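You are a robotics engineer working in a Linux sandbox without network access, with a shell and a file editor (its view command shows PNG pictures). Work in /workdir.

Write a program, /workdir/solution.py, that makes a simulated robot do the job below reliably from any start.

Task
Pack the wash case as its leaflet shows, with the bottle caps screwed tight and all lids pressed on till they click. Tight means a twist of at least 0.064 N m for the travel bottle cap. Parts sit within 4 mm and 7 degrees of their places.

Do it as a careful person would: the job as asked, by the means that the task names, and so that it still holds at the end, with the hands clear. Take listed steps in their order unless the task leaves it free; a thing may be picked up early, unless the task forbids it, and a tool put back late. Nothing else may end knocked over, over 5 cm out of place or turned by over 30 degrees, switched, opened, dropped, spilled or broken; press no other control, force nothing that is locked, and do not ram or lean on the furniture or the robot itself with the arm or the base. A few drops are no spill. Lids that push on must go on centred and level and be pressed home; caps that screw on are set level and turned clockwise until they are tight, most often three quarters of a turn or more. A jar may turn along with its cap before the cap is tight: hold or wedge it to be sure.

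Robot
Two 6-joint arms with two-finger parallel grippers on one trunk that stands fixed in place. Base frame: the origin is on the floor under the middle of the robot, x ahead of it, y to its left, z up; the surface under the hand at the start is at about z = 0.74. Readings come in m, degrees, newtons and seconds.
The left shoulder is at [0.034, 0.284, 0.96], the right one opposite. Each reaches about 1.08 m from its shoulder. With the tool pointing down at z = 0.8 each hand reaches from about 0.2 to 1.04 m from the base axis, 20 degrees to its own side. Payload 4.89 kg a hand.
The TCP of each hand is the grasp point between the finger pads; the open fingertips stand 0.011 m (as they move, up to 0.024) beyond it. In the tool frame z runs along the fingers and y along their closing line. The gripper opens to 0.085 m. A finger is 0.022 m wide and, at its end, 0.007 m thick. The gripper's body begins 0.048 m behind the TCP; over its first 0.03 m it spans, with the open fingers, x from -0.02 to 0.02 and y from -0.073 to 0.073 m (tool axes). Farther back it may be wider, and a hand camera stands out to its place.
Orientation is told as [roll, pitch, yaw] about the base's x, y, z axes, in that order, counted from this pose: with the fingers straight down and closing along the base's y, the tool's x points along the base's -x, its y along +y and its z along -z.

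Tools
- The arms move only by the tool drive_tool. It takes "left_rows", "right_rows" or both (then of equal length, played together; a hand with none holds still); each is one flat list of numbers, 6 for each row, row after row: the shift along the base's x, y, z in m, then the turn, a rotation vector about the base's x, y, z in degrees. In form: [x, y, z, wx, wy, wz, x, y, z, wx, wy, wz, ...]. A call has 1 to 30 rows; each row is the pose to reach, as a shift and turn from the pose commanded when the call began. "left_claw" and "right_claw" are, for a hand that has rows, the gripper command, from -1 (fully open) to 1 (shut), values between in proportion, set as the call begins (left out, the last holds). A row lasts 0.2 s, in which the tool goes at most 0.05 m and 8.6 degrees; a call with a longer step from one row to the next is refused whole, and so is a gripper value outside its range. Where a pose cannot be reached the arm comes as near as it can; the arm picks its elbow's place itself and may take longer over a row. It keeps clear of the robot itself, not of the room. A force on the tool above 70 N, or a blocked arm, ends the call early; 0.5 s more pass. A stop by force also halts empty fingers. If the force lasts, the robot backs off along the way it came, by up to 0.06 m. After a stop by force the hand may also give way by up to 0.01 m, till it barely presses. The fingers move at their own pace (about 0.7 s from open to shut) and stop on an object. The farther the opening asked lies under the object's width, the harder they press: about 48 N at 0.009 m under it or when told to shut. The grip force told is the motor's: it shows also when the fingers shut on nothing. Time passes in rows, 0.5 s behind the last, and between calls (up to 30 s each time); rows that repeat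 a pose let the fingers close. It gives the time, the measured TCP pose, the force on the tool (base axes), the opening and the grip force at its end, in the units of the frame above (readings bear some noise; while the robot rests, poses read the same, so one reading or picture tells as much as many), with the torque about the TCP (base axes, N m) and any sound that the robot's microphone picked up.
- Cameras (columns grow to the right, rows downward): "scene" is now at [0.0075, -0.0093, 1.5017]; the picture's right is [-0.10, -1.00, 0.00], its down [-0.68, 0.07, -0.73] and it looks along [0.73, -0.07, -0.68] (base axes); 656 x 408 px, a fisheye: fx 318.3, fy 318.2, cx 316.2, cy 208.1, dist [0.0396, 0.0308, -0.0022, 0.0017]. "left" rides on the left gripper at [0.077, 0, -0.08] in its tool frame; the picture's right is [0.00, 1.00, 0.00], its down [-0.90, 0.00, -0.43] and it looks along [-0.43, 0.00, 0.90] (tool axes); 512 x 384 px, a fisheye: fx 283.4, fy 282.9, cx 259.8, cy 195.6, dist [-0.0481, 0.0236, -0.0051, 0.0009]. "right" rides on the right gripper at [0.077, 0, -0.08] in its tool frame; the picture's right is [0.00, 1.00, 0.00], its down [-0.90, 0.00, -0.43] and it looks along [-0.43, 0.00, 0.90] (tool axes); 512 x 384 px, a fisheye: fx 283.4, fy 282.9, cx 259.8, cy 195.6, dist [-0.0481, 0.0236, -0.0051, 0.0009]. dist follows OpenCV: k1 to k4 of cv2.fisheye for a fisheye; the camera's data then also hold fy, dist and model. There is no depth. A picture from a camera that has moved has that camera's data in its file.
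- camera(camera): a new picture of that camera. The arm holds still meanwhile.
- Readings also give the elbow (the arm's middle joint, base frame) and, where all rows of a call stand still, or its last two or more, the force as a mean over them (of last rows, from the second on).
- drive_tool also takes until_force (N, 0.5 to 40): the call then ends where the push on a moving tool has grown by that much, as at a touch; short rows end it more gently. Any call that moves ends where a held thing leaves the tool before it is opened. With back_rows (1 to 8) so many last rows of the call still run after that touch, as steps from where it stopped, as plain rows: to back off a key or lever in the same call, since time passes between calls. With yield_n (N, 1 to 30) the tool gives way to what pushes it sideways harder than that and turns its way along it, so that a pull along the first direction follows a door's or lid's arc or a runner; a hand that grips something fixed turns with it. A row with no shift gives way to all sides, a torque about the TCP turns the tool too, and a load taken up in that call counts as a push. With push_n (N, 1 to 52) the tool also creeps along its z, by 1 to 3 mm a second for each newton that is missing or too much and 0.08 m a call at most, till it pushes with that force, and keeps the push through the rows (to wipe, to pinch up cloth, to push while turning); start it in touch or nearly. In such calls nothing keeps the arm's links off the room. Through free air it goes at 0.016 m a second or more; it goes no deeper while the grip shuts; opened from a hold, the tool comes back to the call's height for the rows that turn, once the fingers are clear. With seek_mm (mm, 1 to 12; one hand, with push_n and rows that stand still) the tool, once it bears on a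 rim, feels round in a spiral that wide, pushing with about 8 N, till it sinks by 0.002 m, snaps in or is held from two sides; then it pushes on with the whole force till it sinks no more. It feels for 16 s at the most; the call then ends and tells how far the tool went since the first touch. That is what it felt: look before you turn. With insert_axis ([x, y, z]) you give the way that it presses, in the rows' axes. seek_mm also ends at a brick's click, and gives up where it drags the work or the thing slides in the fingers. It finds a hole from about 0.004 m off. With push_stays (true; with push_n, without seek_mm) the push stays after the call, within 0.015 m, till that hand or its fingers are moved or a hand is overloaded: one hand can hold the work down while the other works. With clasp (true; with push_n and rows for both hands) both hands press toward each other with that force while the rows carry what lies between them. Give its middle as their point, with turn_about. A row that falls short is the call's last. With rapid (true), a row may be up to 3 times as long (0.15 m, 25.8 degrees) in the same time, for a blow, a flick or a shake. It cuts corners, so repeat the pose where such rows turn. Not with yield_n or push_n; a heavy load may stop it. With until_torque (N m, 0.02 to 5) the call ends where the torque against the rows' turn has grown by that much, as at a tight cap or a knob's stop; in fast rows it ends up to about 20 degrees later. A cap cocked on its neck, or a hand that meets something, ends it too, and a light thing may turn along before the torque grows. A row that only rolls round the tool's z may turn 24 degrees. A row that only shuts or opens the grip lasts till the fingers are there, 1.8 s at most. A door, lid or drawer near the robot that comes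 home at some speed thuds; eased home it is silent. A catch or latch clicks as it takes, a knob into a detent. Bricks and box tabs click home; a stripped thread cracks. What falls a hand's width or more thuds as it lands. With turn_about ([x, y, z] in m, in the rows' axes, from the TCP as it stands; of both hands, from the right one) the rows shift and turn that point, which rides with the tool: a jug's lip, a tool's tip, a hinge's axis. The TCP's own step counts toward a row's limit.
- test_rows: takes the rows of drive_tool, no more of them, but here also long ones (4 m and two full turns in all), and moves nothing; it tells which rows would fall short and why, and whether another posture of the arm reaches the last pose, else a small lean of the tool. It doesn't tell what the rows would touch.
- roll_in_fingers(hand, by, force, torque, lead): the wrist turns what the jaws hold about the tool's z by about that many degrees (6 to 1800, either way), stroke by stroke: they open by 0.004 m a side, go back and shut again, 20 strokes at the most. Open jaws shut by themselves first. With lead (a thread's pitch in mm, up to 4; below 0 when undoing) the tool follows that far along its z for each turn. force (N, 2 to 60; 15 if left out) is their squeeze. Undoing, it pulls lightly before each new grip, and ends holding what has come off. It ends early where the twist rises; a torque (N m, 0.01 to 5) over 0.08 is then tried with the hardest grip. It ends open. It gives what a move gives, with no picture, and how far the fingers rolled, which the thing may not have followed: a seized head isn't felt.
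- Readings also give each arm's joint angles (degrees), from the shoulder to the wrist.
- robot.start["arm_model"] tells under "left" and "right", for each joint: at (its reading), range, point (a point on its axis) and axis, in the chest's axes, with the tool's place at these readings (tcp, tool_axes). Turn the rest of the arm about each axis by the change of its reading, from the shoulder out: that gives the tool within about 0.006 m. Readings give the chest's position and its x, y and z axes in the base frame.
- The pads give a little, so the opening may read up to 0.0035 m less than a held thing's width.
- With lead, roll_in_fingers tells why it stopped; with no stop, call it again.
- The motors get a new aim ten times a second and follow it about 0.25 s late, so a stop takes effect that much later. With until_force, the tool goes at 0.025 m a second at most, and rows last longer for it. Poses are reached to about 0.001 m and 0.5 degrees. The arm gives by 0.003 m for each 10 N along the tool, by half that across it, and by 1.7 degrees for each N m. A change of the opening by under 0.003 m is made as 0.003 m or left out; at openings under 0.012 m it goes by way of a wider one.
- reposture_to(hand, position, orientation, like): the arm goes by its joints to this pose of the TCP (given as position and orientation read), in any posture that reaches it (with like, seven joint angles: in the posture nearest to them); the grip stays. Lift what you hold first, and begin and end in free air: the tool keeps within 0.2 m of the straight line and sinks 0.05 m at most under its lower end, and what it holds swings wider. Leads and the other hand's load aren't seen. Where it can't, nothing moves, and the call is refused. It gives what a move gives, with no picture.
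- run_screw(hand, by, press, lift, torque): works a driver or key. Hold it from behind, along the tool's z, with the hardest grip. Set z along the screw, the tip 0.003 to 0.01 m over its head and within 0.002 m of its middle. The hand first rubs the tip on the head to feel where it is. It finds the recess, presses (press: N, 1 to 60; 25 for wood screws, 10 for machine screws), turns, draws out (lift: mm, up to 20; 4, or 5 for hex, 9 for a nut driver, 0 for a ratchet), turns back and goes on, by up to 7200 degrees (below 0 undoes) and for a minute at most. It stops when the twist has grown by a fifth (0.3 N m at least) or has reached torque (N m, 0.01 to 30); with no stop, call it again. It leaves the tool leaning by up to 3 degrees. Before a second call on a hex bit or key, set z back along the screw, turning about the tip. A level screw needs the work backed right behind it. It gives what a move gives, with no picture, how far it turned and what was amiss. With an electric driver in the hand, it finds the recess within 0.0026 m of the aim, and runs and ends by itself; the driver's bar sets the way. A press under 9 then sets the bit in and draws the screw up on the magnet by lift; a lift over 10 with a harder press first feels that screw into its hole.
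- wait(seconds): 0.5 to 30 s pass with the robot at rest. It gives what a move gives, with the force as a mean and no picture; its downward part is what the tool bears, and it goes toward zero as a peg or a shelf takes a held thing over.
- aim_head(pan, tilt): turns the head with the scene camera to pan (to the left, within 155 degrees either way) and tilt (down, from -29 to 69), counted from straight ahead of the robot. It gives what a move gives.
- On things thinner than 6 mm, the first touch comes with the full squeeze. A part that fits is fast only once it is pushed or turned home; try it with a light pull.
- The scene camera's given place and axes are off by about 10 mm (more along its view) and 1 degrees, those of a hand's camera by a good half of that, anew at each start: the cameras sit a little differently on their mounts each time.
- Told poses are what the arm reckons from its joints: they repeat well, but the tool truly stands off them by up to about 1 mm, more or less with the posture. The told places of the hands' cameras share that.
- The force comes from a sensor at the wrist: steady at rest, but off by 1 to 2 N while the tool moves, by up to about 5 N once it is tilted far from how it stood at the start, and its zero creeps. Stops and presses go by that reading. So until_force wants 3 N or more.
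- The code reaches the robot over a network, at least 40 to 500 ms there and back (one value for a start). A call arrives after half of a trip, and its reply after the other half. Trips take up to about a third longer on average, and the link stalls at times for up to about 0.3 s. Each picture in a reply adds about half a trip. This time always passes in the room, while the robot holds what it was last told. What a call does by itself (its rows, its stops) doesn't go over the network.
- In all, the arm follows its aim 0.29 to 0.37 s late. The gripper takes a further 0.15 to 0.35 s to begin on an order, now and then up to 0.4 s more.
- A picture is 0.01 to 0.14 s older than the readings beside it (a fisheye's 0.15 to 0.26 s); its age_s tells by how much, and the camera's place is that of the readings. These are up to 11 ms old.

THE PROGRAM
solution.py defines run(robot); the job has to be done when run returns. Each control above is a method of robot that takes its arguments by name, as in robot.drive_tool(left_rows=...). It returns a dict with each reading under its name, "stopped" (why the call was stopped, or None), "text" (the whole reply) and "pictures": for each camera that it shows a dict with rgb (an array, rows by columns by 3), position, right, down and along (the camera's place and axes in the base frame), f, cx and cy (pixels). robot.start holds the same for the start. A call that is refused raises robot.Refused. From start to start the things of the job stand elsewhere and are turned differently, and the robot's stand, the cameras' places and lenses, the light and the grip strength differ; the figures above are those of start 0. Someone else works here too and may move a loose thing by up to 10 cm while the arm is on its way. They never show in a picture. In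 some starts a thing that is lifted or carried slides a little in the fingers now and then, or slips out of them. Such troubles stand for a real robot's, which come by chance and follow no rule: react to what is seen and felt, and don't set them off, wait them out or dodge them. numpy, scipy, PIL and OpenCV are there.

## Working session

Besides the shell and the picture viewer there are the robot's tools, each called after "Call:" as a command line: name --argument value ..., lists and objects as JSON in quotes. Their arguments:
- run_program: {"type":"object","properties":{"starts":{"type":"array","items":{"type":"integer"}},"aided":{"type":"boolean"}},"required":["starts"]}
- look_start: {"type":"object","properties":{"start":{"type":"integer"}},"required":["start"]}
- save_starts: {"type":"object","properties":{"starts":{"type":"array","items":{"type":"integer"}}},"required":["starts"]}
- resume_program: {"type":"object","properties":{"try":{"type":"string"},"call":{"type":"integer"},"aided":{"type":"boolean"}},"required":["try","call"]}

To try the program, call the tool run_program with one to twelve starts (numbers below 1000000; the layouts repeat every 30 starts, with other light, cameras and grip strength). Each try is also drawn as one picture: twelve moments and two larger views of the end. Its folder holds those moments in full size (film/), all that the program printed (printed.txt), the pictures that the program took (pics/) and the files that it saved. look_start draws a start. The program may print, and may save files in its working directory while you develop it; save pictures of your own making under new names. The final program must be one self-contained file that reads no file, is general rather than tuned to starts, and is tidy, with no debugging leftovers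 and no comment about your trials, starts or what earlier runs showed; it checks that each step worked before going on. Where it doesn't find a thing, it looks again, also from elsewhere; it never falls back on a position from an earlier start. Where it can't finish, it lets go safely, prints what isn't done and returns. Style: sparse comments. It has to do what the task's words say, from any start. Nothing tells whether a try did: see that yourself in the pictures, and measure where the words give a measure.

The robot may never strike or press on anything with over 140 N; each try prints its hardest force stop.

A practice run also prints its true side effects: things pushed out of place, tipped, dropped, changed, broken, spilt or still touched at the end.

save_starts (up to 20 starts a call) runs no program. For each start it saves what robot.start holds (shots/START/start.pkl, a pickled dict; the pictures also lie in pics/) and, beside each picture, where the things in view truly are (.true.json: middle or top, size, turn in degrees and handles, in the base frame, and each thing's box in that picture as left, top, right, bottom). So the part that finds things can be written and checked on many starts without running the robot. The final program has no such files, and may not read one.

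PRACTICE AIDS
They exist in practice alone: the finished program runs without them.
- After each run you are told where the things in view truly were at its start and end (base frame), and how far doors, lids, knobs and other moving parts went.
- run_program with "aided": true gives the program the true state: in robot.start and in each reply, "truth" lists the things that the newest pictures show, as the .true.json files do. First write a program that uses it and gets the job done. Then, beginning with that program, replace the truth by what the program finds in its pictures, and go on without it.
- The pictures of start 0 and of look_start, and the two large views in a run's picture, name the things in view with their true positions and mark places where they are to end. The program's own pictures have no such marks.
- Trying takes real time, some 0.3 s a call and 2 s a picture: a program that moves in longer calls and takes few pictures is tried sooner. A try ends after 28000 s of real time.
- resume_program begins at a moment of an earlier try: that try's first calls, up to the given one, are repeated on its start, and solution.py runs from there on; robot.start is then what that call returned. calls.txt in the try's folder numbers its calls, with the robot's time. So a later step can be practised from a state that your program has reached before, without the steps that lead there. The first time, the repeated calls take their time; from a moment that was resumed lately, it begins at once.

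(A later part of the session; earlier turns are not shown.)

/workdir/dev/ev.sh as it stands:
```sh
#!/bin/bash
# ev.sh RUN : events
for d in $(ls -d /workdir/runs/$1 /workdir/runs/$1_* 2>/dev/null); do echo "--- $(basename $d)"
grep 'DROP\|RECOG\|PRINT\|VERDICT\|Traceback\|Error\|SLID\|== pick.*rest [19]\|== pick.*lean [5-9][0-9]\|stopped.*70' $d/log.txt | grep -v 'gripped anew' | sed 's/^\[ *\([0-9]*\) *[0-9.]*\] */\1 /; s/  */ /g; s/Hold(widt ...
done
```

Call:
run_program --starts '[215,220,224,227,226,210,213,232]' --aided true

```text
start 215: the program ran to its end; ended at 161 s after 71 calls; force stops 0; side effects: none; picture: runs/047_start215/film.png
truly, at the start (base frame, m): wash case middle [0.788, 0.103, 0.757], turned -175.0 degrees; shampoo bottle middle [0.905, -0.052, 0.781], turned -89.0 degrees; shower gel bottle middle [0.748, 0.427, 0.781], turned -31.0 degrees; conditioner bottle middle [0.885, 0.353, 0.781], turned -104.0 degrees; day cream pot middle [0.891, 0.235, 0.754], turned -36.0 degrees; night cream pot middle [0.993, 0.297, 0.754], turned -168.0 degrees; toothbrush tube middle [0.829, 0.336, 0.789], turned 124.0 degrees; travel soap dish middle [0.669, -0.092, 0.749], turned -127.0 degrees; guest soap middle [0.848, -0.145, 0.752], turned -167.0 degrees; travel bottle cap middle [0.842, -0.053, 0.75], turned 27.0 degrees; travel bottle cap middle [0.71, 0.345, 0.75], turned -116.0 degrees; travel bottle cap middle [0.823, 0.255, 0.75], turned 27.0 degrees; cream pot lid middle [0.674, 0.265, 0.748], turned -154.0 degrees; cream pot lid middle [0.613, 0.134, 0.748], turned -173.0 degrees; soap dish lid middle [0.687, -0.358, 0.751], turned 148.0 degrees; wash case lid middle [0.954, -0.389, 0.797], turned -91.0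 degrees
truly, at the end (base frame, m): wash case middle [0.789, 0.108, 0.757], turned -175.0 degrees; shampoo bottle middle [0.905, -0.052, 0.781], turned -89.0 degrees; shower gel bottle middle [0.748, 0.427, 0.781], turned -31.0 degrees; conditioner bottle middle [0.885, 0.353, 0.781], turned -104.0 degrees; day cream pot middle [0.891, 0.235, 0.754], turned -36.0 degrees; night cream pot middle [0.993, 0.297, 0.754], turned -168.0 degrees; toothbrush tube middle [0.829, 0.336, 0.789], turned 124.0 degrees; travel soap dish middle [0.669, -0.092, 0.749], turned -127.0 degrees; guest soap middle [0.848, -0.145, 0.752], turned -167.0 degrees; travel bottle cap middle [0.842, -0.053, 0.75], turned 27.0 degrees; travel bottle cap middle [0.71, 0.345, 0.75], turned -116.0 degrees; travel bottle cap middle [0.823, 0.255, 0.75], turned 27.0 degrees; cream pot lid middle [0.674, 0.265, 0.748], turned -154.0 degrees; cream pot lid middle [0.613, 0.134, 0.748], turned -173.0 degrees; soap dish lid middle [0.687, -0.358, 0.751], turned 148.0 degrees; wash case lid middle [0.789, 0.108, 0.821], turned 5.0 degrees
[70] Not done: shampoo bottle, shower gel bottle, conditioner bottle, shampoo bottle's cap, shower gel bottle's cap, conditioner bottle's cap, toothbrush tube, day cream pot, night cream pot, day cream pot's lid, night cream pot's lid, soap dish, soap, soap dish lid.
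time 161.0 calls 70 cpu 16 VERDICT BAD shampoo bottle:[  39.3 -134.3   -8.5] shower gel bottle:[-65.8 349.3  -8.5] conditioner bottle:[123.2 279.8  -8.5] shampoo bottle's cap:[ -23.7 -135.3  -78.2] caps []

start 220: the program ran to its end; ended at 173 s after 68 calls; force stops 0; side effects: none; picture: runs/047_start220/film.png
truly, at the start (base frame, m): wash case middle [0.858, 0.086, 0.757], turned 175.0 degrees; shampoo bottle middle [0.928, 0.231, 0.781], turned 143.0 degrees; shower gel bottle middle [0.774, 0.35, 0.781], turned -46.0 degrees; conditioner bottle middle [1.01, 0.323, 0.781], turned -74.0 degrees; day cream pot middle [0.679, 0.455, 0.754], turned 117.0 degrees; night cream pot middle [0.666, 0.06, 0.754], turned -133.0 degrees; toothbrush tube middle [0.664, 0.297, 0.789], turned 129.0 degrees; travel soap dish middle [0.696, -0.116, 0.749], turned -21.0 degrees; guest soap middle [0.817, -0.118, 0.752], turned -105.0 degrees; travel bottle cap middle [0.859, 0.21, 0.75], turned 34.0 degrees; travel bottle cap middle [0.833, 0.425, 0.75], turned 35.0 degrees; travel bottle cap middle [0.921, 0.363, 0.75], turned -99.0 degrees; cream pot lid middle [0.784, 0.236, 0.748], turned 105.0 degrees; cream pot lid middle [0.936, 0.461, 0.748], turned 179.0 degrees; soap dish lid middle [0.679, -0.293, 0.751], turned -159.0 degrees; wash case lid middle [0.943, -0.301, 0.797], turned 117.0 degrees
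truly, at the end (base frame, m): wash case middle [0.86, 0.087, 0.757], turned 175.0 degrees; shampoo bottle middle [0.928, 0.231, 0.781], turned 143.0 degrees; shower gel bottle middle [0.774, 0.35, 0.781], turned -46.0 degrees; conditioner bottle middle [1.01, 0.323, 0.781], turned -74.0 degrees; day cream pot middle [0.679, 0.455, 0.754], turned 117.0 degrees; night cream pot middle [0.666, 0.06, 0.754], turned -133.0 degrees; toothbrush tube middle [0.664, 0.297, 0.789], turned 129.0 degrees; travel soap dish middle [0.696, -0.116, 0.749], turned -21.0 degrees; guest soap middle [0.817, -0.118, 0.752], turned -105.0 degrees; travel bottle cap middle [0.859, 0.21, 0.75], turned 34.0 degrees; travel bottle cap middle [0.833, 0.425, 0.75], turned 35.0 degrees; travel bottle cap middle [0.921, 0.363, 0.75], turned -99.0 degrees; cream pot lid middle [0.784, 0.236, 0.748], turned 105.0 degrees; cream pot lid middle [0.936, 0.461, 0.748], turned 179.0 degrees; soap dish lid middle [0.679, -0.293, 0.751], turned -159.0 degrees; wash case lid middle [0.86, 0.087, 0.821], turned 175.0 degrees
[67] Not done: shampoo bottle, shower gel bottle, conditioner bottle, shampoo bottle's cap, shower gel bottle's cap, conditioner bottle's cap, toothbrush tube, day cream pot, night cream pot, day cream pot's lid, night cream pot's lid, soap dish, soap, soap dish lid.
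time 172.5 calls 67 cpu 15 VERDICT BAD shampoo bottle:[ -3.1 182.6  -8.5] shower gel bottle:[-105.2  297.1   -8.5] conditioner bottle:[182.8 265.6  -8.5] shampoo bottle's cap:[-72.1 161.6 -78.2] caps []

start 224: the program ran to its end; ended at 188 s after 73 calls; force stops 0; side effects: none; picture: runs/047_start224/film.png
truly, at the start (base frame, m): wash case middle [0.887, 0.064, 0.757], turned -88.0 degrees; shampoo bottle middle [0.9, 0.318, 0.781], turned 18.0 degrees; shower gel bottle middle [0.869, 0.246, 0.781], turned -4.0 degrees; conditioner bottle middle [0.727, 0.46, 0.781], turned 8.0 degrees; day cream pot middle [0.757, 0.321, 0.754], turned -13.0 degrees; night cream pot middle [0.784, 0.572, 0.754], turned -93.0 degrees; toothbrush tube middle [0.705, 0.244, 0.789], turned 89.0 degrees; travel soap dish middle [0.756, -0.057, 0.749], turned -74.0 degrees; guest soap middle [0.775, -0.175, 0.752], turned -122.0 degrees; travel bottle cap middle [0.943, 0.566, 0.75], turned 54.0 degrees; travel bottle cap middle [0.89, 0.383, 0.75], turned 91.0 degrees; travel bottle cap middle [0.909, 0.473, 0.75], turned -133.0 degrees; cream pot lid middle [0.734, 0.185, 0.748], turned -151.0 degrees; cream pot lid middle [1.089, 0.435, 0.748], turned 132.0 degrees; soap dish lid middle [0.742, -0.287, 0.751], turned 116.0 degrees; wash case lid middle [0.95, -0.3, 0.797], turned 117.0 degrees
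truly, at the end (base frame, m): wash case middle [0.885, 0.063, 0.757], turned -88.0 degrees; shampoo bottle middle [0.9, 0.318, 0.781], turned 18.0 degrees; shower gel bottle middle [0.869, 0.246, 0.781], turned -4.0 degrees; conditioner bottle middle [0.727, 0.46, 0.781], turned 8.0 degrees; day cream pot middle [0.757, 0.321, 0.754], turned -13.0 degrees; night cream pot middle [0.784, 0.572, 0.754], turned -93.0 degrees; toothbrush tube middle [0.705, 0.244, 0.789], turned 89.0 degrees; travel soap dish middle [0.756, -0.057, 0.749], turned -74.0 degrees; guest soap middle [0.775, -0.175, 0.752], turned -122.0 degrees; travel bottle cap middle [0.943, 0.566, 0.75], turned 54.0 degrees; travel bottle cap middle [0.89, 0.383, 0.75], turned 91.0 degrees; travel bottle cap middle [0.909, 0.473, 0.75], turned -133.0 degrees; cream pot lid middle [0.734, 0.185, 0.748], turned -151.0 degrees; cream pot lid middle [1.089, 0.435, 0.748], turned 132.0 degrees; soap dish lid middle [0.742, -0.287, 0.751], turned 116.0 degrees; wash case lid middle [0.885, 0.063, 0.821], turned 92.0 degrees
[72] Not done: shampoo bottle, shower gel bottle, conditioner bottle, shampoo bottle's cap, shower gel bottle's cap, conditioner bottle's cap, toothbrush tube, day cream pot, night cream pot, day cream pot's lid, night cream pot's lid, soap dish, soap, soap dish lid.
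time 188.0 calls 72 cpu 16 VERDICT BAD shampoo bottle:[-14.7 179.7  -8.5] shower gel bottle:[-47.5 159.8  -8.5] conditioner bottle:[-191.3  426.    -8.5] shampoo bottle's cap:[-24.7 244.7 -78.3] caps []

start 227: the program ran to its end; ended at 137 s after 57 calls; force stops 0; side effects: none; picture: runs/047_start227/film.png
truly, at the start (base frame, m): wash case middle [0.887, -0.078, 0.757], turned 89.0 degrees; shampoo bottle middle [0.9, 0.325, 0.781], turned 120.0 degrees; shower gel bottle middle [1.013, 0.357, 0.781], turned -100.0 degrees; conditioner bottle middle [0.868, 0.251, 0.781], turned -156.0 degrees; day cream pot middle [0.789, 0.422, 0.754], turned -153.0 degrees; night cream pot middle [0.733, -0.053, 0.754], turned 155.0 degrees; toothbrush tube middle [0.751, 0.108, 0.789], turned -161.0 degrees; travel soap dish middle [0.76, -0.21, 0.749], turned -80.0 degrees; guest soap middle [0.679, -0.194, 0.752], turned -65.0 degrees; travel bottle cap middle [1.055, 0.285, 0.75], turned 39.0 degrees; travel bottle cap middle [0.721, 0.041, 0.75], turned 179.0 degrees; travel bottle cap middle [0.684, 0.372, 0.75], turned -54.0 degrees; cream pot lid middle [0.873, 0.144, 0.748], turned 21.0 degrees; cream pot lid middle [0.751, 0.178, 0.748], turned 46.0 degrees; soap dish lid middle [0.782, -0.376, 0.751], turned 73.0 degrees; wash case lid middle [0.948, -0.427, 0.797], turned -106.0 degrees
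truly, at the end (base frame, m): wash case middle [0.888, -0.078, 0.757], turned 89.0 degrees; shampoo bottle middle [0.9, 0.325, 0.781], turned 120.0 degrees; shower gel bottle middle [1.013, 0.357, 0.781], turned -100.0 degrees; conditioner bottle middle [0.868, 0.251, 0.781], turned -156.0 degrees; day cream pot middle [0.789, 0.422, 0.754], turned -153.0 degrees; night cream pot middle [0.733, -0.053, 0.754], turned 155.0 degrees; toothbrush tube middle [0.751, 0.108, 0.789], turned -161.0 degrees; travel soap dish middle [0.76, -0.21, 0.749], turned -80.0 degrees; guest soap middle [0.679, -0.194, 0.752], turned -65.0 degrees; travel bottle cap middle [1.055, 0.285, 0.75], turned 39.0 degrees; travel bottle cap middle [0.721, 0.041, 0.75], turned 179.0 degrees; travel bottle cap middle [0.684, 0.372, 0.75], turned -54.0 degrees; cream pot lid middle [0.873, 0.144, 0.748], turned 21.0 degrees; cream pot lid middle [0.751, 0.178, 0.748], turned 46.0 degrees; soap dish lid middle [0.782, -0.376, 0.751], turned 73.0 degrees; wash case lid middle [0.888, -0.078, 0.821], turned -91.0 degrees
[56] Not done: shampoo bottle, shower gel bottle, conditioner bottle, shampoo bottle's cap, shower gel bottle's cap, conditioner bottle's cap, toothbrush tube, day cream pot, night cream pot, day cream pot's lid, night cream pot's lid, soap dish, soap, soap dish lid.
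time 136.9 calls 56 cpu 12 VERDICT BAD shampoo bottle:[ 45.6 476.6  -8.5] shower gel bottle:[157.7 456.5  -8.5] conditioner bottle:[ 11.8 298.3  -8.5] shampoo bottle's cap:[-133.4  192.6  -78.2] caps []

start 226: the program ran to its end; ended at 353 s after 180 calls; force stops 0; side effects: none; picture: runs/047_start226/film.png
truly, at the start (base frame, m): wash case middle [0.794, 0.017, 0.757], turned -92.0 degrees; shampoo bottle middle [0.919, 0.196, 0.781], turned 73.0 degrees; shower gel bottle middle [0.929, 0.332, 0.781], turned -138.0 degrees; conditioner bottle middle [0.718, 0.272, 0.781], turned -14.0 degrees; day cream pot middle [0.823, 0.379, 0.754], turned 14.0 degrees; night cream pot middle [0.787, 0.188, 0.754], turned -174.0 degrees; toothbrush tube middle [0.674, 0.144, 0.789], turned -44.0 degrees; travel soap dish middle [0.726, -0.225, 0.749], turned 153.0 degrees; guest soap middle [0.778, -0.347, 0.752], turned 53.0 degrees; travel bottle cap middle [0.912, -0.031, 0.75], turned -70.0 degrees; travel bottle cap middle [0.956, 0.072, 0.75], turned -133.0 degrees; travel bottle cap middle [0.905, 0.407, 0.75], turned -58.0 degrees; cream pot lid middle [0.676, -0.021, 0.748], turned -68.0 degrees; cream pot lid middle [0.838, 0.301, 0.748], turned 14.0 degrees; soap dish lid middle [0.72, -0.436, 0.751], turned 2.0 degrees; wash case lid middle [0.917, -0.395, 0.797], turned -97.0 degrees
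truly, at the end (base frame, m): wash case middle [0.793, 0.019, 0.757], turned -92.0 degrees; shampoo bottle middle [0.919, 0.196, 0.781], turned 73.0 degrees; shower gel bottle middle [0.929, 0.332, 0.781], turned -138.0 degrees; conditioner bottle middle [0.718, 0.272, 0.781], turned -14.0 degrees; day cream pot middle [0.823, 0.379, 0.754], turned 14.0 degrees; night cream pot middle [0.787, 0.188, 0.754], turned -174.0 degrees; toothbrush tube middle [0.674, 0.144, 0.789], turned -44.0 degrees; travel soap dish middle [0.726, -0.225, 0.749], turned 153.0 degrees; guest soap middle [0.778, -0.347, 0.752], turned 53.0 degrees; travel bottle cap middle [0.912, -0.031, 0.75], turned -70.0 degrees; travel bottle cap middle [0.956, 0.072, 0.75], turned -133.0 degrees; travel bottle cap middle [0.905, 0.407, 0.75], turned -58.0 degrees; cream pot lid middle [0.676, -0.021, 0.748], turned -68.0 degrees; cream pot lid middle [0.838, 0.301, 0.748], turned 14.0 degrees; soap dish lid middle [0.72, -0.436, 0.751], turned 2.0 degrees; wash case lid middle [0.793, 0.019, 0.821], turned -92.0 degrees
[179] Not done: shampoo bottle, shower gel bottle, conditioner bottle, shampoo bottle's cap, shower gel bottle's cap, conditioner bottle's cap, toothbrush tube, day cream pot, night cream pot, day cream pot's lid, night cream pot's lid, soap dish, soap, soap dish lid.
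time 352.6 calls 179 cpu 19 VERDICT BAD shampoo bottle:[ 91.1 104.   -8.5] shower gel bottle:[102.9 292.   -8.5] conditioner bottle:[-106.2  284.2   -8.5] shampoo bottle's cap:[128.1 -20.  -78.3] caps []

start 210: the program ran to its end; ended at 165 s after 63 calls; force stops 0; side effects: none; picture: runs/047_start210/film.png
truly, at the start (base frame, m): wash case middle [0.785, -0.006, 0.757], turned -90.0 degrees; shampoo bottle middle [0.778, 0.37, 0.781], turned 18.0 degrees; shower gel bottle middle [0.663, 0.305, 0.781], turned 177.0 degrees; conditioner bottle middle [0.791, 0.211, 0.781], turned -25.0 degrees; day cream pot middle [0.904, -0.062, 0.754], turned 149.0 degrees; night cream pot middle [0.629, 0.149, 0.754], turned 4.0 degrees; toothbrush tube middle [0.881, 0.166, 0.789], turned 10.0 degrees; travel soap dish middle [0.648, -0.125, 0.749], turned -36.0 degrees; guest soap middle [0.759, -0.184, 0.752], turned -28.0 degrees; travel bottle cap middle [0.87, 0.24, 0.75], turned 54.0 degrees; travel bottle cap middle [0.677, 0.41, 0.75], turned -146.0 degrees; travel bottle cap middle [0.966, 0.27, 0.75], turned -97.0 degrees; cream pot lid middle [0.651, -0.002, 0.748], turned 0.0 degrees; cream pot lid middle [0.735, 0.291, 0.748], turned -94.0 degrees; soap dish lid middle [0.641, -0.458, 0.751], turned 145.0 degrees; wash case lid middle [0.831, -0.367, 0.797], turned 104.0 degrees
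truly, at the end (base frame, m): wash case middle [0.785, -0.006, 0.757], turned -90.0 degrees; shampoo bottle middle [0.778, 0.37, 0.781], turned 18.0 degrees; shower gel bottle middle [0.663, 0.305, 0.781], turned 177.0 degrees; conditioner bottle middle [0.791, 0.211, 0.781], turned -25.0 degrees; day cream pot middle [0.904, -0.062, 0.754], turned 149.0 degrees; night cream pot middle [0.629, 0.149, 0.754], turned 4.0 degrees; toothbrush tube middle [0.881, 0.166, 0.789], turned 10.0 degrees; travel soap dish middle [0.648, -0.125, 0.749], turned -36.0 degrees; guest soap middle [0.759, -0.184, 0.752], turned -28.0 degrees; travel bottle cap middle [0.87, 0.24, 0.75], turned 54.0 degrees; travel bottle cap middle [0.677, 0.41, 0.75], turned -146.0 degrees; travel bottle cap middle [0.966, 0.27, 0.75], turned -97.0 degrees; cream pot lid middle [0.651, -0.002, 0.748], turned 0.0 degrees; cream pot lid middle [0.735, 0.291, 0.748], turned -94.0 degrees; soap dish lid middle [0.641, -0.458, 0.751], turned 145.0 degrees; wash case lid middle [0.785, -0.006, 0.821], turned 90.0 degrees
[62] Not done: shampoo bottle, shower gel bottle, conditioner bottle, shampoo bottle's cap, shower gel bottle's cap, conditioner bottle's cap, toothbrush tube, day cream pot, night cream pot, day cream pot's lid, night cream pot's lid, soap dish, soap, soap dish lid.
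time 164.4 calls 62 cpu 15 VERDICT BAD shampoo bottle:[-39.3 301.8  -8.5] shower gel bottle:[-154.3  288.9   -8.5] conditioner bottle:[-26.3 247.1  -8.5] shampoo bottle's cap:[ 52.7 171.8 -78.3] caps []

start 213: the program ran to its end; ended at 785 s after 353 calls; force stops 0; side effects: none; picture: runs/047_start213/film.png
truly, at the start (base frame, m): wash case middle [0.809, -0.029, 0.757], turned -73.0 degrees; shampoo bottle middle [0.646, 0.126, 0.781], turned 119.0 degrees; shower gel bottle middle [0.73, 0.286, 0.781], turned 105.0 degrees; conditioner bottle middle [0.712, 0.207, 0.781], turned 98.0 degrees; day cream pot middle [0.647, 0.023, 0.754], turned 118.0 degrees; night cream pot middle [0.623, 0.194, 0.754], turned 80.0 degrees; toothbrush tube middle [0.997, 0.371, 0.789], turned -5.0 degrees; travel soap dish middle [0.626, -0.11, 0.749], turned -88.0 degrees; guest soap middle [0.696, -0.24, 0.752], turned -142.0 degrees; travel bottle cap middle [0.805, 0.38, 0.75], turned -39.0 degrees; travel bottle cap middle [0.825, 0.152, 0.75], turned -102.0 degrees; travel bottle cap middle [0.888, 0.148, 0.75], turned -163.0 degrees; cream pot lid middle [0.873, 0.248, 0.748], turned -118.0 degrees; cream pot lid middle [0.663, 0.398, 0.748], turned 160.0 degrees; soap dish lid middle [0.659, -0.402, 0.751], turned -114.0 degrees; wash case lid middle [0.941, -0.347, 0.797], turned 37.0 degrees
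truly, at the end (base frame, m): wash case middle [0.81, -0.028, 0.757], turned -73.0 degrees; shampoo bottle middle [0.646, 0.126, 0.781], turned 119.0 degrees; shower gel bottle middle [0.73, 0.286, 0.781], turned 105.0 degrees; conditioner bottle middle [0.712, 0.207, 0.781], turned 98.0 degrees; day cream pot middle [0.647, 0.023, 0.754], turned 118.0 degrees; night cream pot middle [0.623, 0.194, 0.754], turned 80.0 degrees; toothbrush tube middle [0.997, 0.371, 0.789], turned -5.0 degrees; travel soap dish middle [0.626, -0.11, 0.749], turned -88.0 degrees; guest soap middle [0.696, -0.24, 0.752], turned -142.0 degrees; travel bottle cap middle [0.805, 0.38, 0.75], turned -39.0 degrees; travel bottle cap middle [0.825, 0.152, 0.75], turned -102.0 degrees; travel bottle cap middle [0.888, 0.148, 0.75], turned -163.0 degrees; cream pot lid middle [0.873, 0.248, 0.748], turned -118.0 degrees; cream pot lid middle [0.663, 0.398, 0.748], turned 160.0 degrees; soap dish lid middle [0.659, -0.402, 0.751], turned -114.0 degrees; wash case lid middle [0.81, -0.028, 0.821], turned -73.0 degrees
[352] Not done: shampoo bottle, shower gel bottle, conditioner bottle, shampoo bottle's cap, shower gel bottle's cap, conditioner bottle's cap, toothbrush tube, day cream pot, night cream pot, day cream pot's lid, night cream pot's lid, soap dish, soap, soap dish lid.
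time 784.9 calls 352 cpu 138 VERDICT BAD shampoo bottle:[-173.2   73.6   -8.5] shower gel bottle:[-104.4  283.4   -8.5] conditioner bottle:[-137.7  254.3   -8.5] shampoo bottle's cap:[  5.8  99.6 -78.2] caps []

start 232: the program ran to its end; ended at 155 s after 62 calls; force stops 0; side effects: none; picture: runs/047_start232/film.png
truly, at the start (base frame, m): wash case middle [0.797, -0.08, 0.757], turned -91.0 degrees; shampoo bottle middle [0.667, 0.144, 0.781], turned 95.0 degrees; shower gel bottle middle [0.811, 0.25, 0.781], turned -95.0 degrees; conditioner bottle middle [0.708, 0.243, 0.781], turned -95.0 degrees; day cream pot middle [0.663, 0.053, 0.754], turned 150.0 degrees; night cream pot middle [0.784, 0.079, 0.754], turned -69.0 degrees; toothbrush tube middle [0.857, 0.114, 0.789], turned -148.0 degrees; travel soap dish middle [0.716, -0.346, 0.749], turned -155.0 degrees; guest soap middle [0.618, -0.247, 0.752], turned -83.0 degrees; travel bottle cap middle [0.908, 0.037, 0.75], turned 103.0 degrees; travel bottle cap middle [0.716, 0.313, 0.75], turned 160.0 degrees; travel bottle cap middle [0.615, 0.313, 0.75], turned -99.0 degrees; cream pot lid middle [0.627, -0.122, 0.748], turned -158.0 degrees; cream pot lid middle [0.621, -0.043, 0.748], turned -16.0 degrees; soap dish lid middle [0.699, -0.48, 0.751], turned 0.0 degrees; wash case lid middle [0.927, -0.416, 0.797], turned 64.0 degrees
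truly, at the end (base frame, m): wash case middle [0.797, -0.08, 0.757], turned -91.0 degrees; shampoo bottle middle [0.667, 0.144, 0.781], turned 95.0 degrees; shower gel bottle middle [0.811, 0.25, 0.781], turned -95.0 degrees; conditioner bottle middle [0.708, 0.243, 0.781], turned -95.0 degrees; day cream pot middle [0.663, 0.053, 0.754], turned 150.0 degrees; night cream pot middle [0.784, 0.079, 0.754], turned -69.0 degrees; toothbrush tube middle [0.857, 0.114, 0.789], turned -148.0 degrees; travel soap dish middle [0.716, -0.346, 0.749], turned -155.0 degrees; guest soap middle [0.618, -0.247, 0.752], turned -83.0 degrees; travel bottle cap middle [0.716, 0.313, 0.75], turned 160.0 degrees; travel bottle cap middle [0.615, 0.313, 0.75], turned -99.0 degrees; cream pot lid middle [0.627, -0.122, 0.748], turned -158.0 degrees; cream pot lid middle [0.621, -0.043, 0.748], turned -16.0 degrees; soap dish lid middle [0.699, -0.48, 0.751], turned 0.0 degrees; wash case lid middle [0.797, -0.08, 0.821], turned 89.0 degrees
[61] Not done: shampoo bottle, shower gel bottle, conditioner bottle, shampoo bottle's cap, shower gel bottle's cap, conditioner bottle's cap, toothbrush tube, day cream pot, night cream pot, day cream pot's lid, night cream pot's lid, soap dish, soap, soap dish lid.
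time 154.3 calls 61 cpu 13 VERDICT BAD shampoo bottle:[-163.6  150.4   -8.5] shower gel bottle:[-18.7 308.5  -8.5] conditioner bottle:[-120.8  353.7   -8.5] shampoo bottle's cap:[ 77.4  43.4 -78.2] caps []
```

```bash
cd /workdir/dev; ./ev.sh 047 | cut -c1-1500; for n in 226 213; do echo; grep -n "== \|LOWER\|PRINT\|SLID\|RECOG" /workdir/runs/047_start$n/log.txt | cut -c1-190 | head -70; done
```

```text
--- 047_start210
62 PRINT Not done: shampoo bottle, shower gel bottle, conditioner bottle, shampoo bottle's cap, shower gel bot | 62 VERDICT BAD shampoo bottle:[-39.3 301.8 -8.5] shower gel bottle:[-154.3 288.9 -8.5] conditioner bottle:[-26 | 
--- 047_start213
62 wash case lid is not in its place | 70 R True 4 lean 0 err [ 0.15 -0.04 -1.83 -0.08] True t 0 | 117 wash case lid is not in its place | 125 R True 4 lean 0 err [-0.61 0.25 -1.74 0.14] True t 0 | 180 wash case lid is not in its place | 188 R True 4 lean 0 err [-0.63 0.01 -1.53 -0.25] True t 0 | 235 wash case lid is not in its place | 243 R True 4 lean 0 err [-0.62 0.63 -1.21 -0.12] True t 0 | 291 wash case lid is not in its place | 299 R True 4 lean 0 err [-0.62 0.49 -1.31 -0.16] True t 0 | 352 PRINT Not done: shampoo bottle, shower gel bottle, conditioner bottle, shampoo bottle's cap, shower gel bo | 352 VERDICT BAD shampoo bottle:[-173.2 73.6 -8.5] shower gel bottle:[-104.4 283.4 -8.5] conditioner bottle:[-1 | 
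--- 047_start215
42 SLID? [-0.93 0.01 4.17] [-0. -1.35 0. ] | 49 SLID? [3.11 0.01 3.12] [-0. 1.2 -0. ] | 70 PRINT Not done: shampoo bottle, shower gel bottle, conditioner bottle, shampoo bottle's cap, shower gel bot | 70 VERDICT BAD shampoo bottle:[ 39.3 -134.3 -8.5] shower gel bottle:[-65.8 349.3 -8.5] conditioner bottle:[123 | 
--- 047_start220
42 SLID? [-3.58 0.01 2.4 ] [ 0. -1.05 0. ] | 67 PRINT Not done: shampoo bottle, shower gel bottle, conditioner bottle, shampoo bottle's cap, shower gel bot | 67 VERDICT BAD shampoo bottle:[ -3.1 182.6 -8.5] shower gel bottle:[-105.2 297.1 -8.5] conditioner bottle:[182 | 
--- 047_start224
46 SLID? [-1.1 0.01 2.46] [ 0. -0. -0.] | 72 PRINT Not done: shampoo bottle, shower gel bottle, conditioner bottle, shampoo bottle's cap, shower gel bot | 72 VERDICT BAD shampoo bottle:[-14.7 179.7 -8.5] shower gel bottle:[-47.5 159.8 -8.5] conditioner bottle:[-191 | 
--- 047_start226
143 SLID? [ 0.58 0. -1.84] [-0. -0. 0.] | 147 wash case lid does not go in | 179 PRINT Not done: shampoo bottle, shower gel bottle, conditioner bottle, shampoo bottle's cap, shower gel bo | 179 VERDICT BAD shampoo bottle:[ 91.1 104. -8.5] shower gel bottle:[102.9 292. -8.5] conditioner bottle:[-106. | 
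--- 047_start227
56 PRINT Not done: shampoo bottle, shower gel bottle, conditioner bottle, shampoo bottle's cap, shower gel bot | 56 VERDICT BAD shampoo bottle:[ 45.6 476.6 -8.5] shower gel bottle:[157.7 456.5 -8.5] conditioner bottle:[ 11. | 
--- 047_start232
61 PRINT Not done: shampoo bottle, shower gel bottle, conditioner bottle, shampoo bottle's cap, shower gel bot | 61 VERDICT BAD shampoo bottle:[-163.6 150.4 -8.5] shower gel bottle:[-18.7 308.5 -8.5] conditioner bottle:[-12 | 

1:[   0    0.0] == calibrate right 
15:[  13   29.8] == calibrate left 
30:[  26   63.4] == find wash case wash case lid
37:[  29   80.9] == pick wash case lid right Hold(width=78.5, tips=94, yaw=90, aside=0.0, cost=20) lean 30 rest 0 cost 24.5
53:[  39   95.8] == place right
64:[  46  113.3]    LOWER wash case lid straight felt [-0.1  1.1  6.3] height 9.0
77:[  55  127.8]    LOWER wash case lid corner felt [ 0.  -1.5  2.4] height 5.4
90:[  64  143.1]    LOWER wash case lid corner felt [ 0.4 -0.8 -1.1] height 3.7
101:[  71  153.4]    LOWER wash case lid straight felt [ 0.7 -0.3 -1.1] height 3.6
114:[  80  168.5]    LOWER wash case lid corner felt [ 0.2  0.6 -0.4] height 3.3
127:[  89  183.1]    LOWER wash case lid corner felt [-0.3  0.3  1.6] height 5.1
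138:[  96  193.5]    LOWER wash case lid straight felt [-0.3  0.9 -0.6] height 3.4
151:[ 105  208.0]    LOWER wash case lid corner felt [ 0.6 -0.6  2.6] height 5.2
164:[ 114  223.0]    LOWER wash case lid corner felt [ 0.7 -0.8  0.2] height 3.2
175:[ 121  233.3]    LOWER wash case lid straight felt [ 0.7 -0.6  2.4] height 4.7
188:[ 130  248.7]    LOWER wash case lid corner felt [ 1.3 -0.6 -0.1] height 3.9
201:[ 139  263.7]    LOWER wash case lid corner felt [0.2 0.  0.5] height 4.9
203:[ 140  265.5] == set_down right 
207:[ 143  274.1]    SLID? [ 0.58  0.   -1.84] [-0. -0.  0.]
214:[ 147  283.1] PRINT the wash case lid does not go in; trying again
215:[ 147  283.1] == find wash case wash case lid
223:[ 150  294.0] == pick wash case lid right Hold(width=78.5, tips=94, yaw=90, aside=0.0, cost=20) lean 30 rest 0 cost 24.5
237:[ 160  308.7] == place right
247:[ 168  327.8]    LOWER wash case lid straight felt [-0.3  0.5 -0.4] height 0.6
254:[ 171  331.3] == press wash case lid
264:[ 178  347.3] == finish
266:[ 179  352.6] PRINT Not done: shampoo bottle, shower gel bottle, conditioner bottle, shampoo bottle's cap, shower gel bottle's cap, conditioner bottle's cap, toothbrush tube, day cream p

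1:[   0    0.0] == calibrate right 
15:[  13   27.7] == calibrate left 
30:[  26   59.7] == find wash case wash case lid
41:[  31   80.8] == pick wash case lid right Hold(width=78.5, tips=94, yaw=90, aside=0.0, cost=20) lean 0 rest 0 cost 20.0
55:[  41   94.8] == place right
66:[  48  110.2]    LOWER wash case lid straight felt [0.7 0.1 6.2] height 8.7
79:[  57  124.8]    LOWER wash case lid corner felt [ 0.1 -0.6  0.7] height 0.6
89:[  62  131.8] PRINT the wash case lid is not in its place; trying again
90:[  62  131.8] == find wash case wash case lid
91:[  62  131.8] == find_fallen wash case lid
102:[  70  148.2]    RECOGNISE wash case lid True [ 0.8  -0.03  0.87] views 4 lean 0 err [ 0.15 -0.04 -1.83 -0.08] parent True truth [0.808, -0.028, 0.822] 0
106:[  70  148.2] == stage wash case lid
107:[  70  148.2] == pick wash case lid right Hold(width=78.5, tips=94, yaw=90, aside=0.0, cost=20) lean 0 rest 0 cost 20.0
125:[  80  172.0] == set_down right 
133:[  85  189.8] PRINT the wash case lid is to be gripped anew; trying again
134:[  85  189.8] == find wash case wash case lid
135:[  85  189.8] == find_fallen wash case lid
145:[  93  204.3]    RECOGNISE wash case lid True [ 0.85 -0.34  0.85] views 4 lean 0 err [-0.65  0.84  0.   -0.08] parent False truth [0.849, -0.343, 0.797] 0
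152:[  95  219.5] == pick wash case lid right Hold(width=78.5, tips=94, yaw=90, aside=0.0, cost=20) lean 0 rest 0 cost 20.0
169:[ 105  232.9] == place right
180:[ 112  250.1]    LOWER wash case lid straight felt [ 0.1 -0.3 -0.8] height -0.2
190:[ 117  257.1] PRINT the wash case lid is not in its place; trying again
191:[ 117  257.1] == find wash case wash case lid
192:[ 117  257.1] == find_fallen wash case lid
203:[ 125  273.7]    RECOGNISE wash case lid True [ 0.8  -0.03  0.87] views 4 lean 0 err [-0.61  0.25 -1.74  0.14] parent True truth [0.809, -0.028, 0.822] 0
207:[ 125  273.7] == stage wash case lid
208:[ 125  273.7] == pick wash case lid right Hold(width=78.5, tips=94, yaw=90, aside=0.0, cost=20) lean 0 rest 0 cost 20.0
226:[ 135  297.6] == set_down right 
234:[ 140  314.4] PRINT the wash case lid is to be gripped anew; trying again
235:[ 140  314.4] == find wash case wash case lid
236:[ 140  314.4] == find_fallen wash case lid
246:[ 148  328.9]    RECOGNISE wash case lid True [ 0.85 -0.34  0.85] views 4 lean 0 err [-0.76  0.4  -0.    0.13] parent False truth [0.849, -0.343, 0.797] 0
254:[ 150  343.6] == pick wash case lid right Hold(width=78.5, tips=94, yaw=90, aside=0.0, cost=20) lean 0 rest 0 cost 20.0
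268:[ 160  357.2] == place right
278:[ 166  371.6]    LOWER wash case lid straight felt [0.5 0.8 5.7] height 8.1
291:[ 175  386.1]    LOWER wash case lid corner felt [0.5 0.1 0.6] height 0.4
301:[ 180  393.1] PRINT the wash case lid is not in its place; trying again
302:[ 180  393.1] == find wash case wash case lid
303:[ 180  393.1] == find_fallen wash case lid
314:[ 188  409.4]    RECOGNISE wash case lid True [ 0.8  -0.03  0.87] views 4 lean 0 err [-0.63  0.01 -1.53 -0.25] parent True truth [0.808, -0.027, 0.822] 0
318:[ 188  409.4] == stage wash case lid
319:[ 188  409.4] == pick wash case lid right Hold(width=78.5, tips=94, yaw=90, aside=0.0, cost=20) lean 0 rest 0 cost 20.0
337:[ 198  432.5] == set_down right 
345:[ 203  449.7] PRINT the wash case lid is to be gripped anew; trying again
346:[ 203  449.7] == find wash case wash case lid
347:[ 203  449.7] == find_fallen wash case lid
357:[ 211  464.4]    RECOGNISE wash case lid True [ 0.85 -0.34  0.85] views 4 lean 0 err [-0.6   0.26  0.   -0.01] parent False truth [0.849, -0.343, 0.797] 0
364:[ 213  479.8] == pick wash case lid right Hold(width=78.5, tips=94, yaw=90, aside=0.0, cost=20) lean 0 rest 0 cost 20.0
378:[ 223  493.6] == place right
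389:[ 230  509.8]    LOWER wash case lid straight felt [-1.  -0.4 -0.1] height 0.5
399:[ 235  516.8] PRINT the wash case lid is not in its place; trying again
400:[ 235  516.8] == find wash case wash case lid
401:[ 235  516.8] == find_fallen wash case lid
412:[ 243  533.1]    RECOGNISE wash case lid True [ 0.8  -0.03  0.87] views 4 lean 0 err [-0.62  0.63 -1.21 -0.12] parent True truth [0.809, -0.028, 0.822] 0
415:[ 243  533.1] == stage wash case lid
416:[ 243  533.1] == pick wash case lid right Hold(width=78.5, tips=94, yaw=90, aside=0.0, cost=20) lean 0 rest 0 cost 20.0
434:[ 253  556.1] == set_down right 
442:[ 259  573.2] PRINT the wash case lid is to be gripped anew; trying again
443:[ 259  573.2] == find wash case wash case lid
444:[ 259  573.2] == find_fallen wash case lid
454:[ 267  591.0]    RECOGNISE wash case lid True [ 0.85 -0.34  0.85] views 4 lean 0 err [-0.16  0.55  0.    0.12] parent False truth [0.849, -0.345, 0.797] 0
462:[ 269  606.5] == pick wash case lid right Hold(width=78.5, tips=94, yaw=90, aside=0.0, cost=20) lean 0 rest 0 cost 20.0
478:[ 279  619.9] == place right
489:[ 286  637.5]    LOWER wash case lid straight felt [0. 0. 0.] height 0.4
499:[ 291  644.5] PRINT the wash case lid is not in its place; trying again
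500:[ 291  644.5] == find wash case wash case lid
501:[ 291  644.5] == find_fallen wash case lid
512:[ 299  660.9]    RECOGNISE wash case lid True [ 0.8  -0.03  0.87] views 4 lean 0 err [-0.62  0.49 -1.31 -0.16] parent True truth [0.81, -0.028, 0.822] 0
515:[ 299  660.9] == stage wash case lid
516:[ 299  660.9] == pick wash case lid right Hold(width=78.5, tips=94, yaw=90, aside=0.0, cost=20) lean 0 rest 0 cost 20.0
```

```bash
cd /workdir/dev; sed -n '79,104p' /workdir/runs/047_start213/log.txt | cut -c1-200; echo; sed -n '53,104p' /workdir/runs/047_start226/log.txt | cut -c1-210; ls /workdir/runs/047_start213/pics | head -40 | tr '\n' ' '; cat raw.py
```

```text
[  57  124.8]    LOWER wash case lid corner felt [ 0.1 -0.6  0.7] height 0.6
[  58  124.8]   r n5 d[0. 0. 0.] w[0. 0. 0.] t_claw=-0.953 -> p [807.  -28.3 873.1] o [ 0.   0.  16.9] F [-0.2  0.2 -0.3] T [-0.04, -0.02, 0.0] g83.5/0 
[  59  126.6]   r n4 d[ 0.    0.   31.53] w[0. 0. 0.]  -> p [807.3 -28.2 904.6] o [ 0.   0.  16.9] F [-0.4  0.1 -0.3] T [-0.02, -0.06, -0.01] g83.5/0 
[  60  128.2] picture right
[  60  128.2]    fit wash case give6 50/52=0.88 move [-4.44 -1.37  0.  ] [0.   0.   0.14]
[  60  128.2]    errs wash case:[-3.95 -2.7   0.    0.18] wash case lid:[-3.95 -2.7   0.    0.18]
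[  60  128.2]    fit wash case lid give0.7 14/90=0.15 move [0.03 1.58 0.  ] [ 0.    0.   -0.23]
[  61  128.2]   r n13 d[-4.53 21.48 87.86] w[ 0.38 -8.21 50.64]  -> p [802.8  -6.9 992.5] o [-5.1 -6.  67.7] F [-0.3 -0.5  0.1] T [0.07, -0.05, 0.0] g83.5/0 
[  62  131.8] picture right
[  62  131.8]    fit wash case lid give0.7 17/90=0.18 move [-0.55  0.61  0.  ] [0.   0.   0.11]
[  62  131.8] PRINT the wash case lid is not in its place; trying again
[  62  131.8] == find wash case wash case lid
[  62  131.8] == find_fallen wash case lid
[  63  131.8]   r n22 d[-22.1    1.69  15.82] w[  10.16  -23.29 -112.19]  -> p [ 780.2   -5.5 1008.2] o [ -0.2 -27.  -47. ] F [0.5 1.  0.3] T [-0.11, 0.04, -0.09] g83.5/0 
[  64  137.2] picture right
[  65  137.2]   r n15 d[ -7.16 -41.56   0.03] w[ 0.06 -0.01 74.91]  -> p [ 773.5  -46.8 1008.3] o [ -0.1 -27.   27.8] F [ 0.3 -0.3  0.8] T [0.02, 0.08, 0.03] g83.5/0 
[  66  141.2] picture right
[  67  141.2]   r n8 d[40.16 21.05  4.03] w[-8.79 16.84 -0.04]  -> p [ 813.6  -25.5 1012.4] o [ 0.2 -8.  27.7] F [-0.3  0.   0.9] T [-0.01, -0.03, 0.0] g83.5/0 
[  68  143.8] picture right
[  69  143.8]   r n17 d[ -1.9  -38.92  -4.05] w[18.5  -8.64 74.23]  -> p [ 811.6  -64.7 1008.1] o [ -0.1 -27.  102.6] F [-0.6 -0.5  0. ] T [0.06, -0.07, -0.03] g83.5/0 
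[  70  148.2] picture right
[  70  148.2]    fit wash case lid give2 348/360=0.95 move [ 4.03  2.67 -1.7 ] [ 0.    0.   -0.25]
[  70  148.2]    fit wash case lid give15 353/360=0.97 move [0.01 0.02 0.01] [ 0.01 -0.01  0.  ]
[  70  148.2]    RECOGNISE wash case lid True [ 0.8  -0.03  0.87] views 4 lean 0 err [ 0.15 -0.04 -1.83 -0.08] parent True truth [0.808, -0.028, 0.822] 0
[  70  148.2]    fit wash case give6 47/48=0.89 move [-0.55 -0.17  0.  ] [ 0.    0.   -0.21]
[  70  148.2]    fit shampoo bottle's cap give6 3/4=0.33 move [-0.95 -0.38  0.  ] [0. 0. 0.]

[  39   95.8] == place right
[  40   95.8]   r n30 d[-89.2  378.89  56.34] w[ 0.06 -0.03  4.67]  -> p [823.7 -14.8 907.4] o [  0.1 -30.1  -1.3] F [ 2.5  0.  -0.7] T [0.01, 0.34, -0.02] g80.0/35 
[  41  103.7]   r n6 d[-30.16  33.82   0.5 ] w[-0.  0.  0.]  -> p [793.6  18.3 907.9] o [  0.1 -30.1  -1.3] F [ 2.5  0.  -1.5] T [0.0, 0.3, -0.02] g80.0/34 
[  42  105.8] picture right
[  42  105.8]    fit wash case give6 1/1=0.17 move [0.55 0.52 0.  ] [0.   0.   0.63]
[  42  105.8]    errs wash case:[-1.27  1.39 -0.    0.39] wash case lid:[-6.04 -0.39  0.3   0.64]
[  42  105.8]    fit wash case give0.7 0/1=0.00 move [0.1  0.09 0.  ] [0.   0.   0.06]
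[  43  105.8]   r n1 d[-0.04  0.23  0.  ] w[ 0.    0.03 -0.08]  -> p [793.6  18.3 907.9] o [  0.1 -30.1  -1.3] F [ 2.5  0.1 -1.4] T [-0.01, 0.31, -0.03] g80.0/35 
[  44  107.5]   r n6 d[ -0.04   0.23 -18.4 ] w[ 0.    0.03 -0.08] _force=6 -> p [794.1  19.6 889.4] o [  0.1 -30.1  -1.8] F [ 2.8  0.2 -1.3] T [-0.01, 0.34, -0.03] g80.0/35 
[  45  109.6]   r n2 d[-0.19 -0.16 -1.44] w[0.   0.03 0.07]  -> p [793.2  19.7 888.5] o [  0.1 -30.1  -1.9] F [ 2.5  0.8 -1.1] T [-0.09, 0.32, -0.07] g80.0/34 
[  46  110.8]   r n8 d[ 0.08 -0.19 -6.12] w[0.   0.03 0.1 ]  -> p [793.6  19.3 885.6] o [  0.1 -30.1  -1.4] F [2.4 1.9 5.2] T [-0.03, 0.45, 0.04] g80.0/34 
[  46  113.3]    LOWER wash case lid straight felt [-0.1  1.1  6.3] height 9.0
[  47  113.3]   r n5 d[ 0.  0. 16.] w[ 0. -0. -0.]  -> p [793.6  19.1 898.1] o [  0.1 -30.1  -1.4] F [ 2.8  0.  -1.4] T [0.01, 0.35, -0.03] g80.0/35 
[  48  115.1] picture right
[  48  115.1]    fit wash case give6 2/2=0.29 move [0.6  0.81 0.  ] [0.  0.  0.2]
[  48  115.1]    errs wash case:[-1.27  1.39 -0.   -0.61] wash case lid:[-5.04  0.41 -0.5   0.54]
[  48  115.1]    fit wash case give0.7 2/2=0.29 move [0.28 0.06 0.  ] [0.   0.   0.41]
[  49  115.1]   r n1 d[-5.98  5.01  0.43] w[-1.23 -1.74 -0.05]  -> p [787.3  23.8 899.1] o [ -1.5 -31.7  -0.6] F [ 2.7  0.7 -1.4] T [-0.06, 0.31, -0.09] g80.0/35 
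[  50  116.6]   r n3 d[ 0.07  0.09 -4.67] w[ 0.05 -0.03 -0.04] _force=6 -> p [787.6  23.8 894. ] o [ -1.5 -31.7  -0.6] F [ 3.1  0.8 -0.9] T [-0.07, 0.42, -0.08] g80.0/35 
[  51  118.1]   r n2 d[-0.02  0.09 -1.49] w[ 0.05 -0.03 -0.04]  -> p [787.4  23.8 892.6] o [ -1.5 -31.7  -0.6] F [ 2.7  1.  -0.5] T [-0.1, 0.38, -0.09] g80.0/35 
[  52  119.3]   r n7 d[ 0.04  0.09 -5.02] w[ 0.05 -0.03 -0.04]  -> p [787.6  24.5 888.7] o [ -0.9 -31.8  -1.3] F [ 2.6 -0.6  1.8] T [0.18, 0.55, 0.03] g80.0/34 
[  53  121.6]   r n7 d[ 3.69 -3.91  0.  ] w[0. 0. 0.]  -> p [790.5  20.3 888.1] o [ -0.8 -31.8  -1.4] F [2.4 1.1 0.5] T [0.13, 0.46, -0.08] g80.0/34 
[  54  123.8]   r n8 d[ 3.52 -2.45 -5.43] w[1.23 1.77 0.  ]  -> p [794.6  17.8 883.3] o [  0.2 -29.7  -1.9] F [ 2.7 -0.5  1.9] T [0.29, 0.42, 0.04] g80.0/35 
[  55  126.3]   r n8 d[-0.39  0.41 -9.  ] w[ 0. -0. -0.] _force=5 -> p [794.8  18.1 882. ] o [ -0.1 -30.   -1.7] F [ 2.1  0.4 -1.9] T [-0.03, 0.23, -0.05] g80.0/34 stopped in row 4 (right hand): the force on th
[  55  127.8]    LOWER wash case lid corner felt [ 0.  -1.5  2.4] height 5.4
[  56  127.8]   r n5 d[ 0.  0. 16.] w[-0. -0. -0.]  -> p [794.7  17.8 898.1] o [  0.  -30.1  -1.7] F [ 2.7  0.2 -2.2] T [-0.02, 0.26, -0.06] g80.0/35 
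[  57  129.7] picture right
[  57  129.7]    fit wash case give6 2/2=0.29 move [-0.63 -0.24  0.  ] [ 0.    0.   -1.39]
[  57  129.7]    errs wash case:[ 0.73  1.39 -0.    0.39] wash case lid:[-2.95  0.03 -0.5   1.19]
[  57  129.7]    fit wash case give0.7 0/1=0.00 move [-0.05 -0.03  0.  ] [ 0.    0.   -0.06]
[  58  129.7]   r n1 d[ 4.65 -3.96  0.48] w[1.38 1.79 0.23]  -> p [798.8  13.4 899. ] o [  1.5 -28.4  -2. ] F [ 1.6  0.6 -1.4] T [-0.08, 0.18, -0.05] g80.0/35 
[  59  131.7]   r n3 d[ 0.19  0.2  -4.65] w[-0.01  0.06 -0.07] _force=6 -> p [799.2  14.6 894.4] o [  1.5 -28.4  -2. ] F [ 1.9  0.9 -1.5] T [-0.09, 0.21, -0.06] g80.0/35 
[  60  133.1]   r n2 d[ 0.07 -0.16 -1.62] w[-0.01  0.06 -0.07]  -> p [799.5  14.3 892.9] o [  1.5 -28.4  -2. ] F [ 2.1  0.9 -0.8] T [-0.12, 0.3, -0.07] g80.0/34 
[  61  134.3]   r n7 d[-0.02 -0.07 -5.12] w[-0.01  0.06 -0.07]  -> p [799.1  13.6 888. ] o [  1.6 -28.   -2.5] F [ 2.4  0.3 -0.9] T [-0.03, 0.33, -0.04] g80.0/35 
[  62  136.5]   r n7 d[-3.69  3.91  0.  ] w[0. 0. 0.]  -> p [795.4  17.9 888.2] o [  1.6 -28.   -2.5] F [ 2.9  0.  -1.6] T [0.01, 0.33, -0.02] g80.0/35 
[  63  138.8]   r n8 d[-3.52  2.45 -5.41] w[-1.23 -1.77 -0.  ]  -> p [792.   20.3 882.3] o [  0.2 -29.8  -1.8] F [ 2.5  0.1 -1.9] T [-0.01, 0.26, -0.02] g80.0/35 
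[  64  141.2]   r n8 d[ 0.39 -0.41 -9.  ] w[0. 0. 0.] _force=5 -> p [791.8  20.5 880.3] o [  0.2 -30.4  -1.8] F [2.3 0.4 0.2] T [-0.02, 0.23, -0.02] g80.0/35 stopped in row 5 (right hand): the force on the tool
[  64  143.1]    LOWER wash case lid corner felt [ 0.4 -0.8 -1.1] height 3.7
[  65  143.1]   r n5 d[ 0.  0. 16.] w[ 0.  0. -0.]  -> p [792.2  20.3 896.3] o [  0.1 -29.8  -1.8] F [ 2.5  0.1 -1.9] T [0.0, 0.27, -0.05] g80.0/35 
[  66  144.9] picture right
[  66  144.9]    fit wash case give6 2/3=0.25 move [-0.98 -0.19  0.  ] [ 0.   0.  -1.4]
[  66  144.9]    errs wash case:[ 0.73 -0.61 -0.    1.39] wash case lid:[-3.73  0.63 -0.3   1.14]
[  66  144.9]    fit wash case give0.7 0/2=0.00 move [-0.3  -0.05  0.  ] [ 0.    0.   -0.45]
[  67  144.9]   r n1 d[ 0.8  -1.62  0.  ] w[-0.05  0.22  0.21]  -> p [793.4  18.5 896.6] o [  0.2 -29.8  -1.3] F [ 2.1  0.7 -2.1] T [-0.1, 0.21, -0.08] g80.0/34 
[  68  146.4]   r n4 d[-0.2   0.1  -6.79] w[-0.03 -0.06 -0.09] _force=6 -> p [792.9  18.4 889.8] o [  0.2 -29.8  -1.3] F [ 2.3  0.  -1.5] T [0.0, 0.28, -0.01] g80.0/35 
[  69  148.0]   r n2 d[-0.05  0.13 -1.56] w[-0.03 -0.06 -0.09]  -> p [793.   18.6 888.7] o [  0.3 -29.9  -1.9] F [1.8 0.9 0.3] T [-0.02, 0.2, -0.07] g80.0/35 
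[  70  149.3]   r n8 d[-0.08  0.07 -6.18] w[-0.05 -0.03  0.07]  -> p [792.3  18.6 882. ] o [  0.1 -29.8  -1.8] F [ 2.5  0.6 -0.8] T [-0.05, 0.35, -0.05] g80.0/34 
[  71  151.7]   r n10 d[  0.   0. -12.] w[ 0. -0. -0.] _force=5 -> p [792.3  18.9 880.2] o [  0.2 -30.3  -1.8] F [2.  0.8 0.8] T [-0.08, 0.3, -0.05] g80.0/34 stopped in row 5 (right hand): the force on the tool
[  71  153.4]    LOWER wash case lid straight felt [ 0.7 -0.3 -1.1] height 3.6
[  72  153.4]   r n5 d[ 0.  0. 16.] w[ 0.  0. -0.]  -> p [792.9  18.7 896. ] o [  0.1 -29.7  -1.8] F [ 2.7 -0.6 -1.9] T [0.08, 0.3, 0.01] g80.0/35 
[  73  155.3] picture right
[  73  155.3]    fit wash case give6 2/3=0.25 move [-2.06 -3.61  0.  ] [0.   0.   0.04]
000_left.json 000_left.png 000_right.json 000_right.png 000_scene.json 000_scene.png 004_right.json 004_right.png 006_right.json 006_right.png 009_right.json 009_right.png 011_right.json 011_right.png 014_right.json 014_right.png 017_right.json 017_right.png 021_left.json 021_left.png 024_left.json 024_left.png 026_left.json 026_left.png 029_left.json 029_left.png 031_left.json 031_left.png 034_left.json 034_left.png 037_left.json 037_left.png 041_right.json 041_right.png 044_right.json 044_right.png 047_right.json 047_right.png 051_right.json 051_right.png import sys,cv2,glob,numpy as np
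r=sys.argv[1];ims=[]
for a in sys.argv[2:]:
    f=glob.glob(f'/workdir/runs/{r}/pics/{int(a):03d}_*.png')[0];im=cv2.imread(f)
    im=np.uint8(np.clip(im*1.4,0,255));cv2.putText(im,a,(4,16),0,.6,(0,255,255),2);ims.append(im)
cols=3;H,W=ims[0].shape[:2];rows=(len(ims)+cols-1)//cols;o=np.zeros((H*rows,W*cols,3),np.uint8)
for k,i in enumerate(ims):o[k//cols*H:k//cols*H+H,k%cols*W:k%cols*W+W]=i[:H,:W]
cv2.imwrite('/workdir/pics/m.png',o)
```

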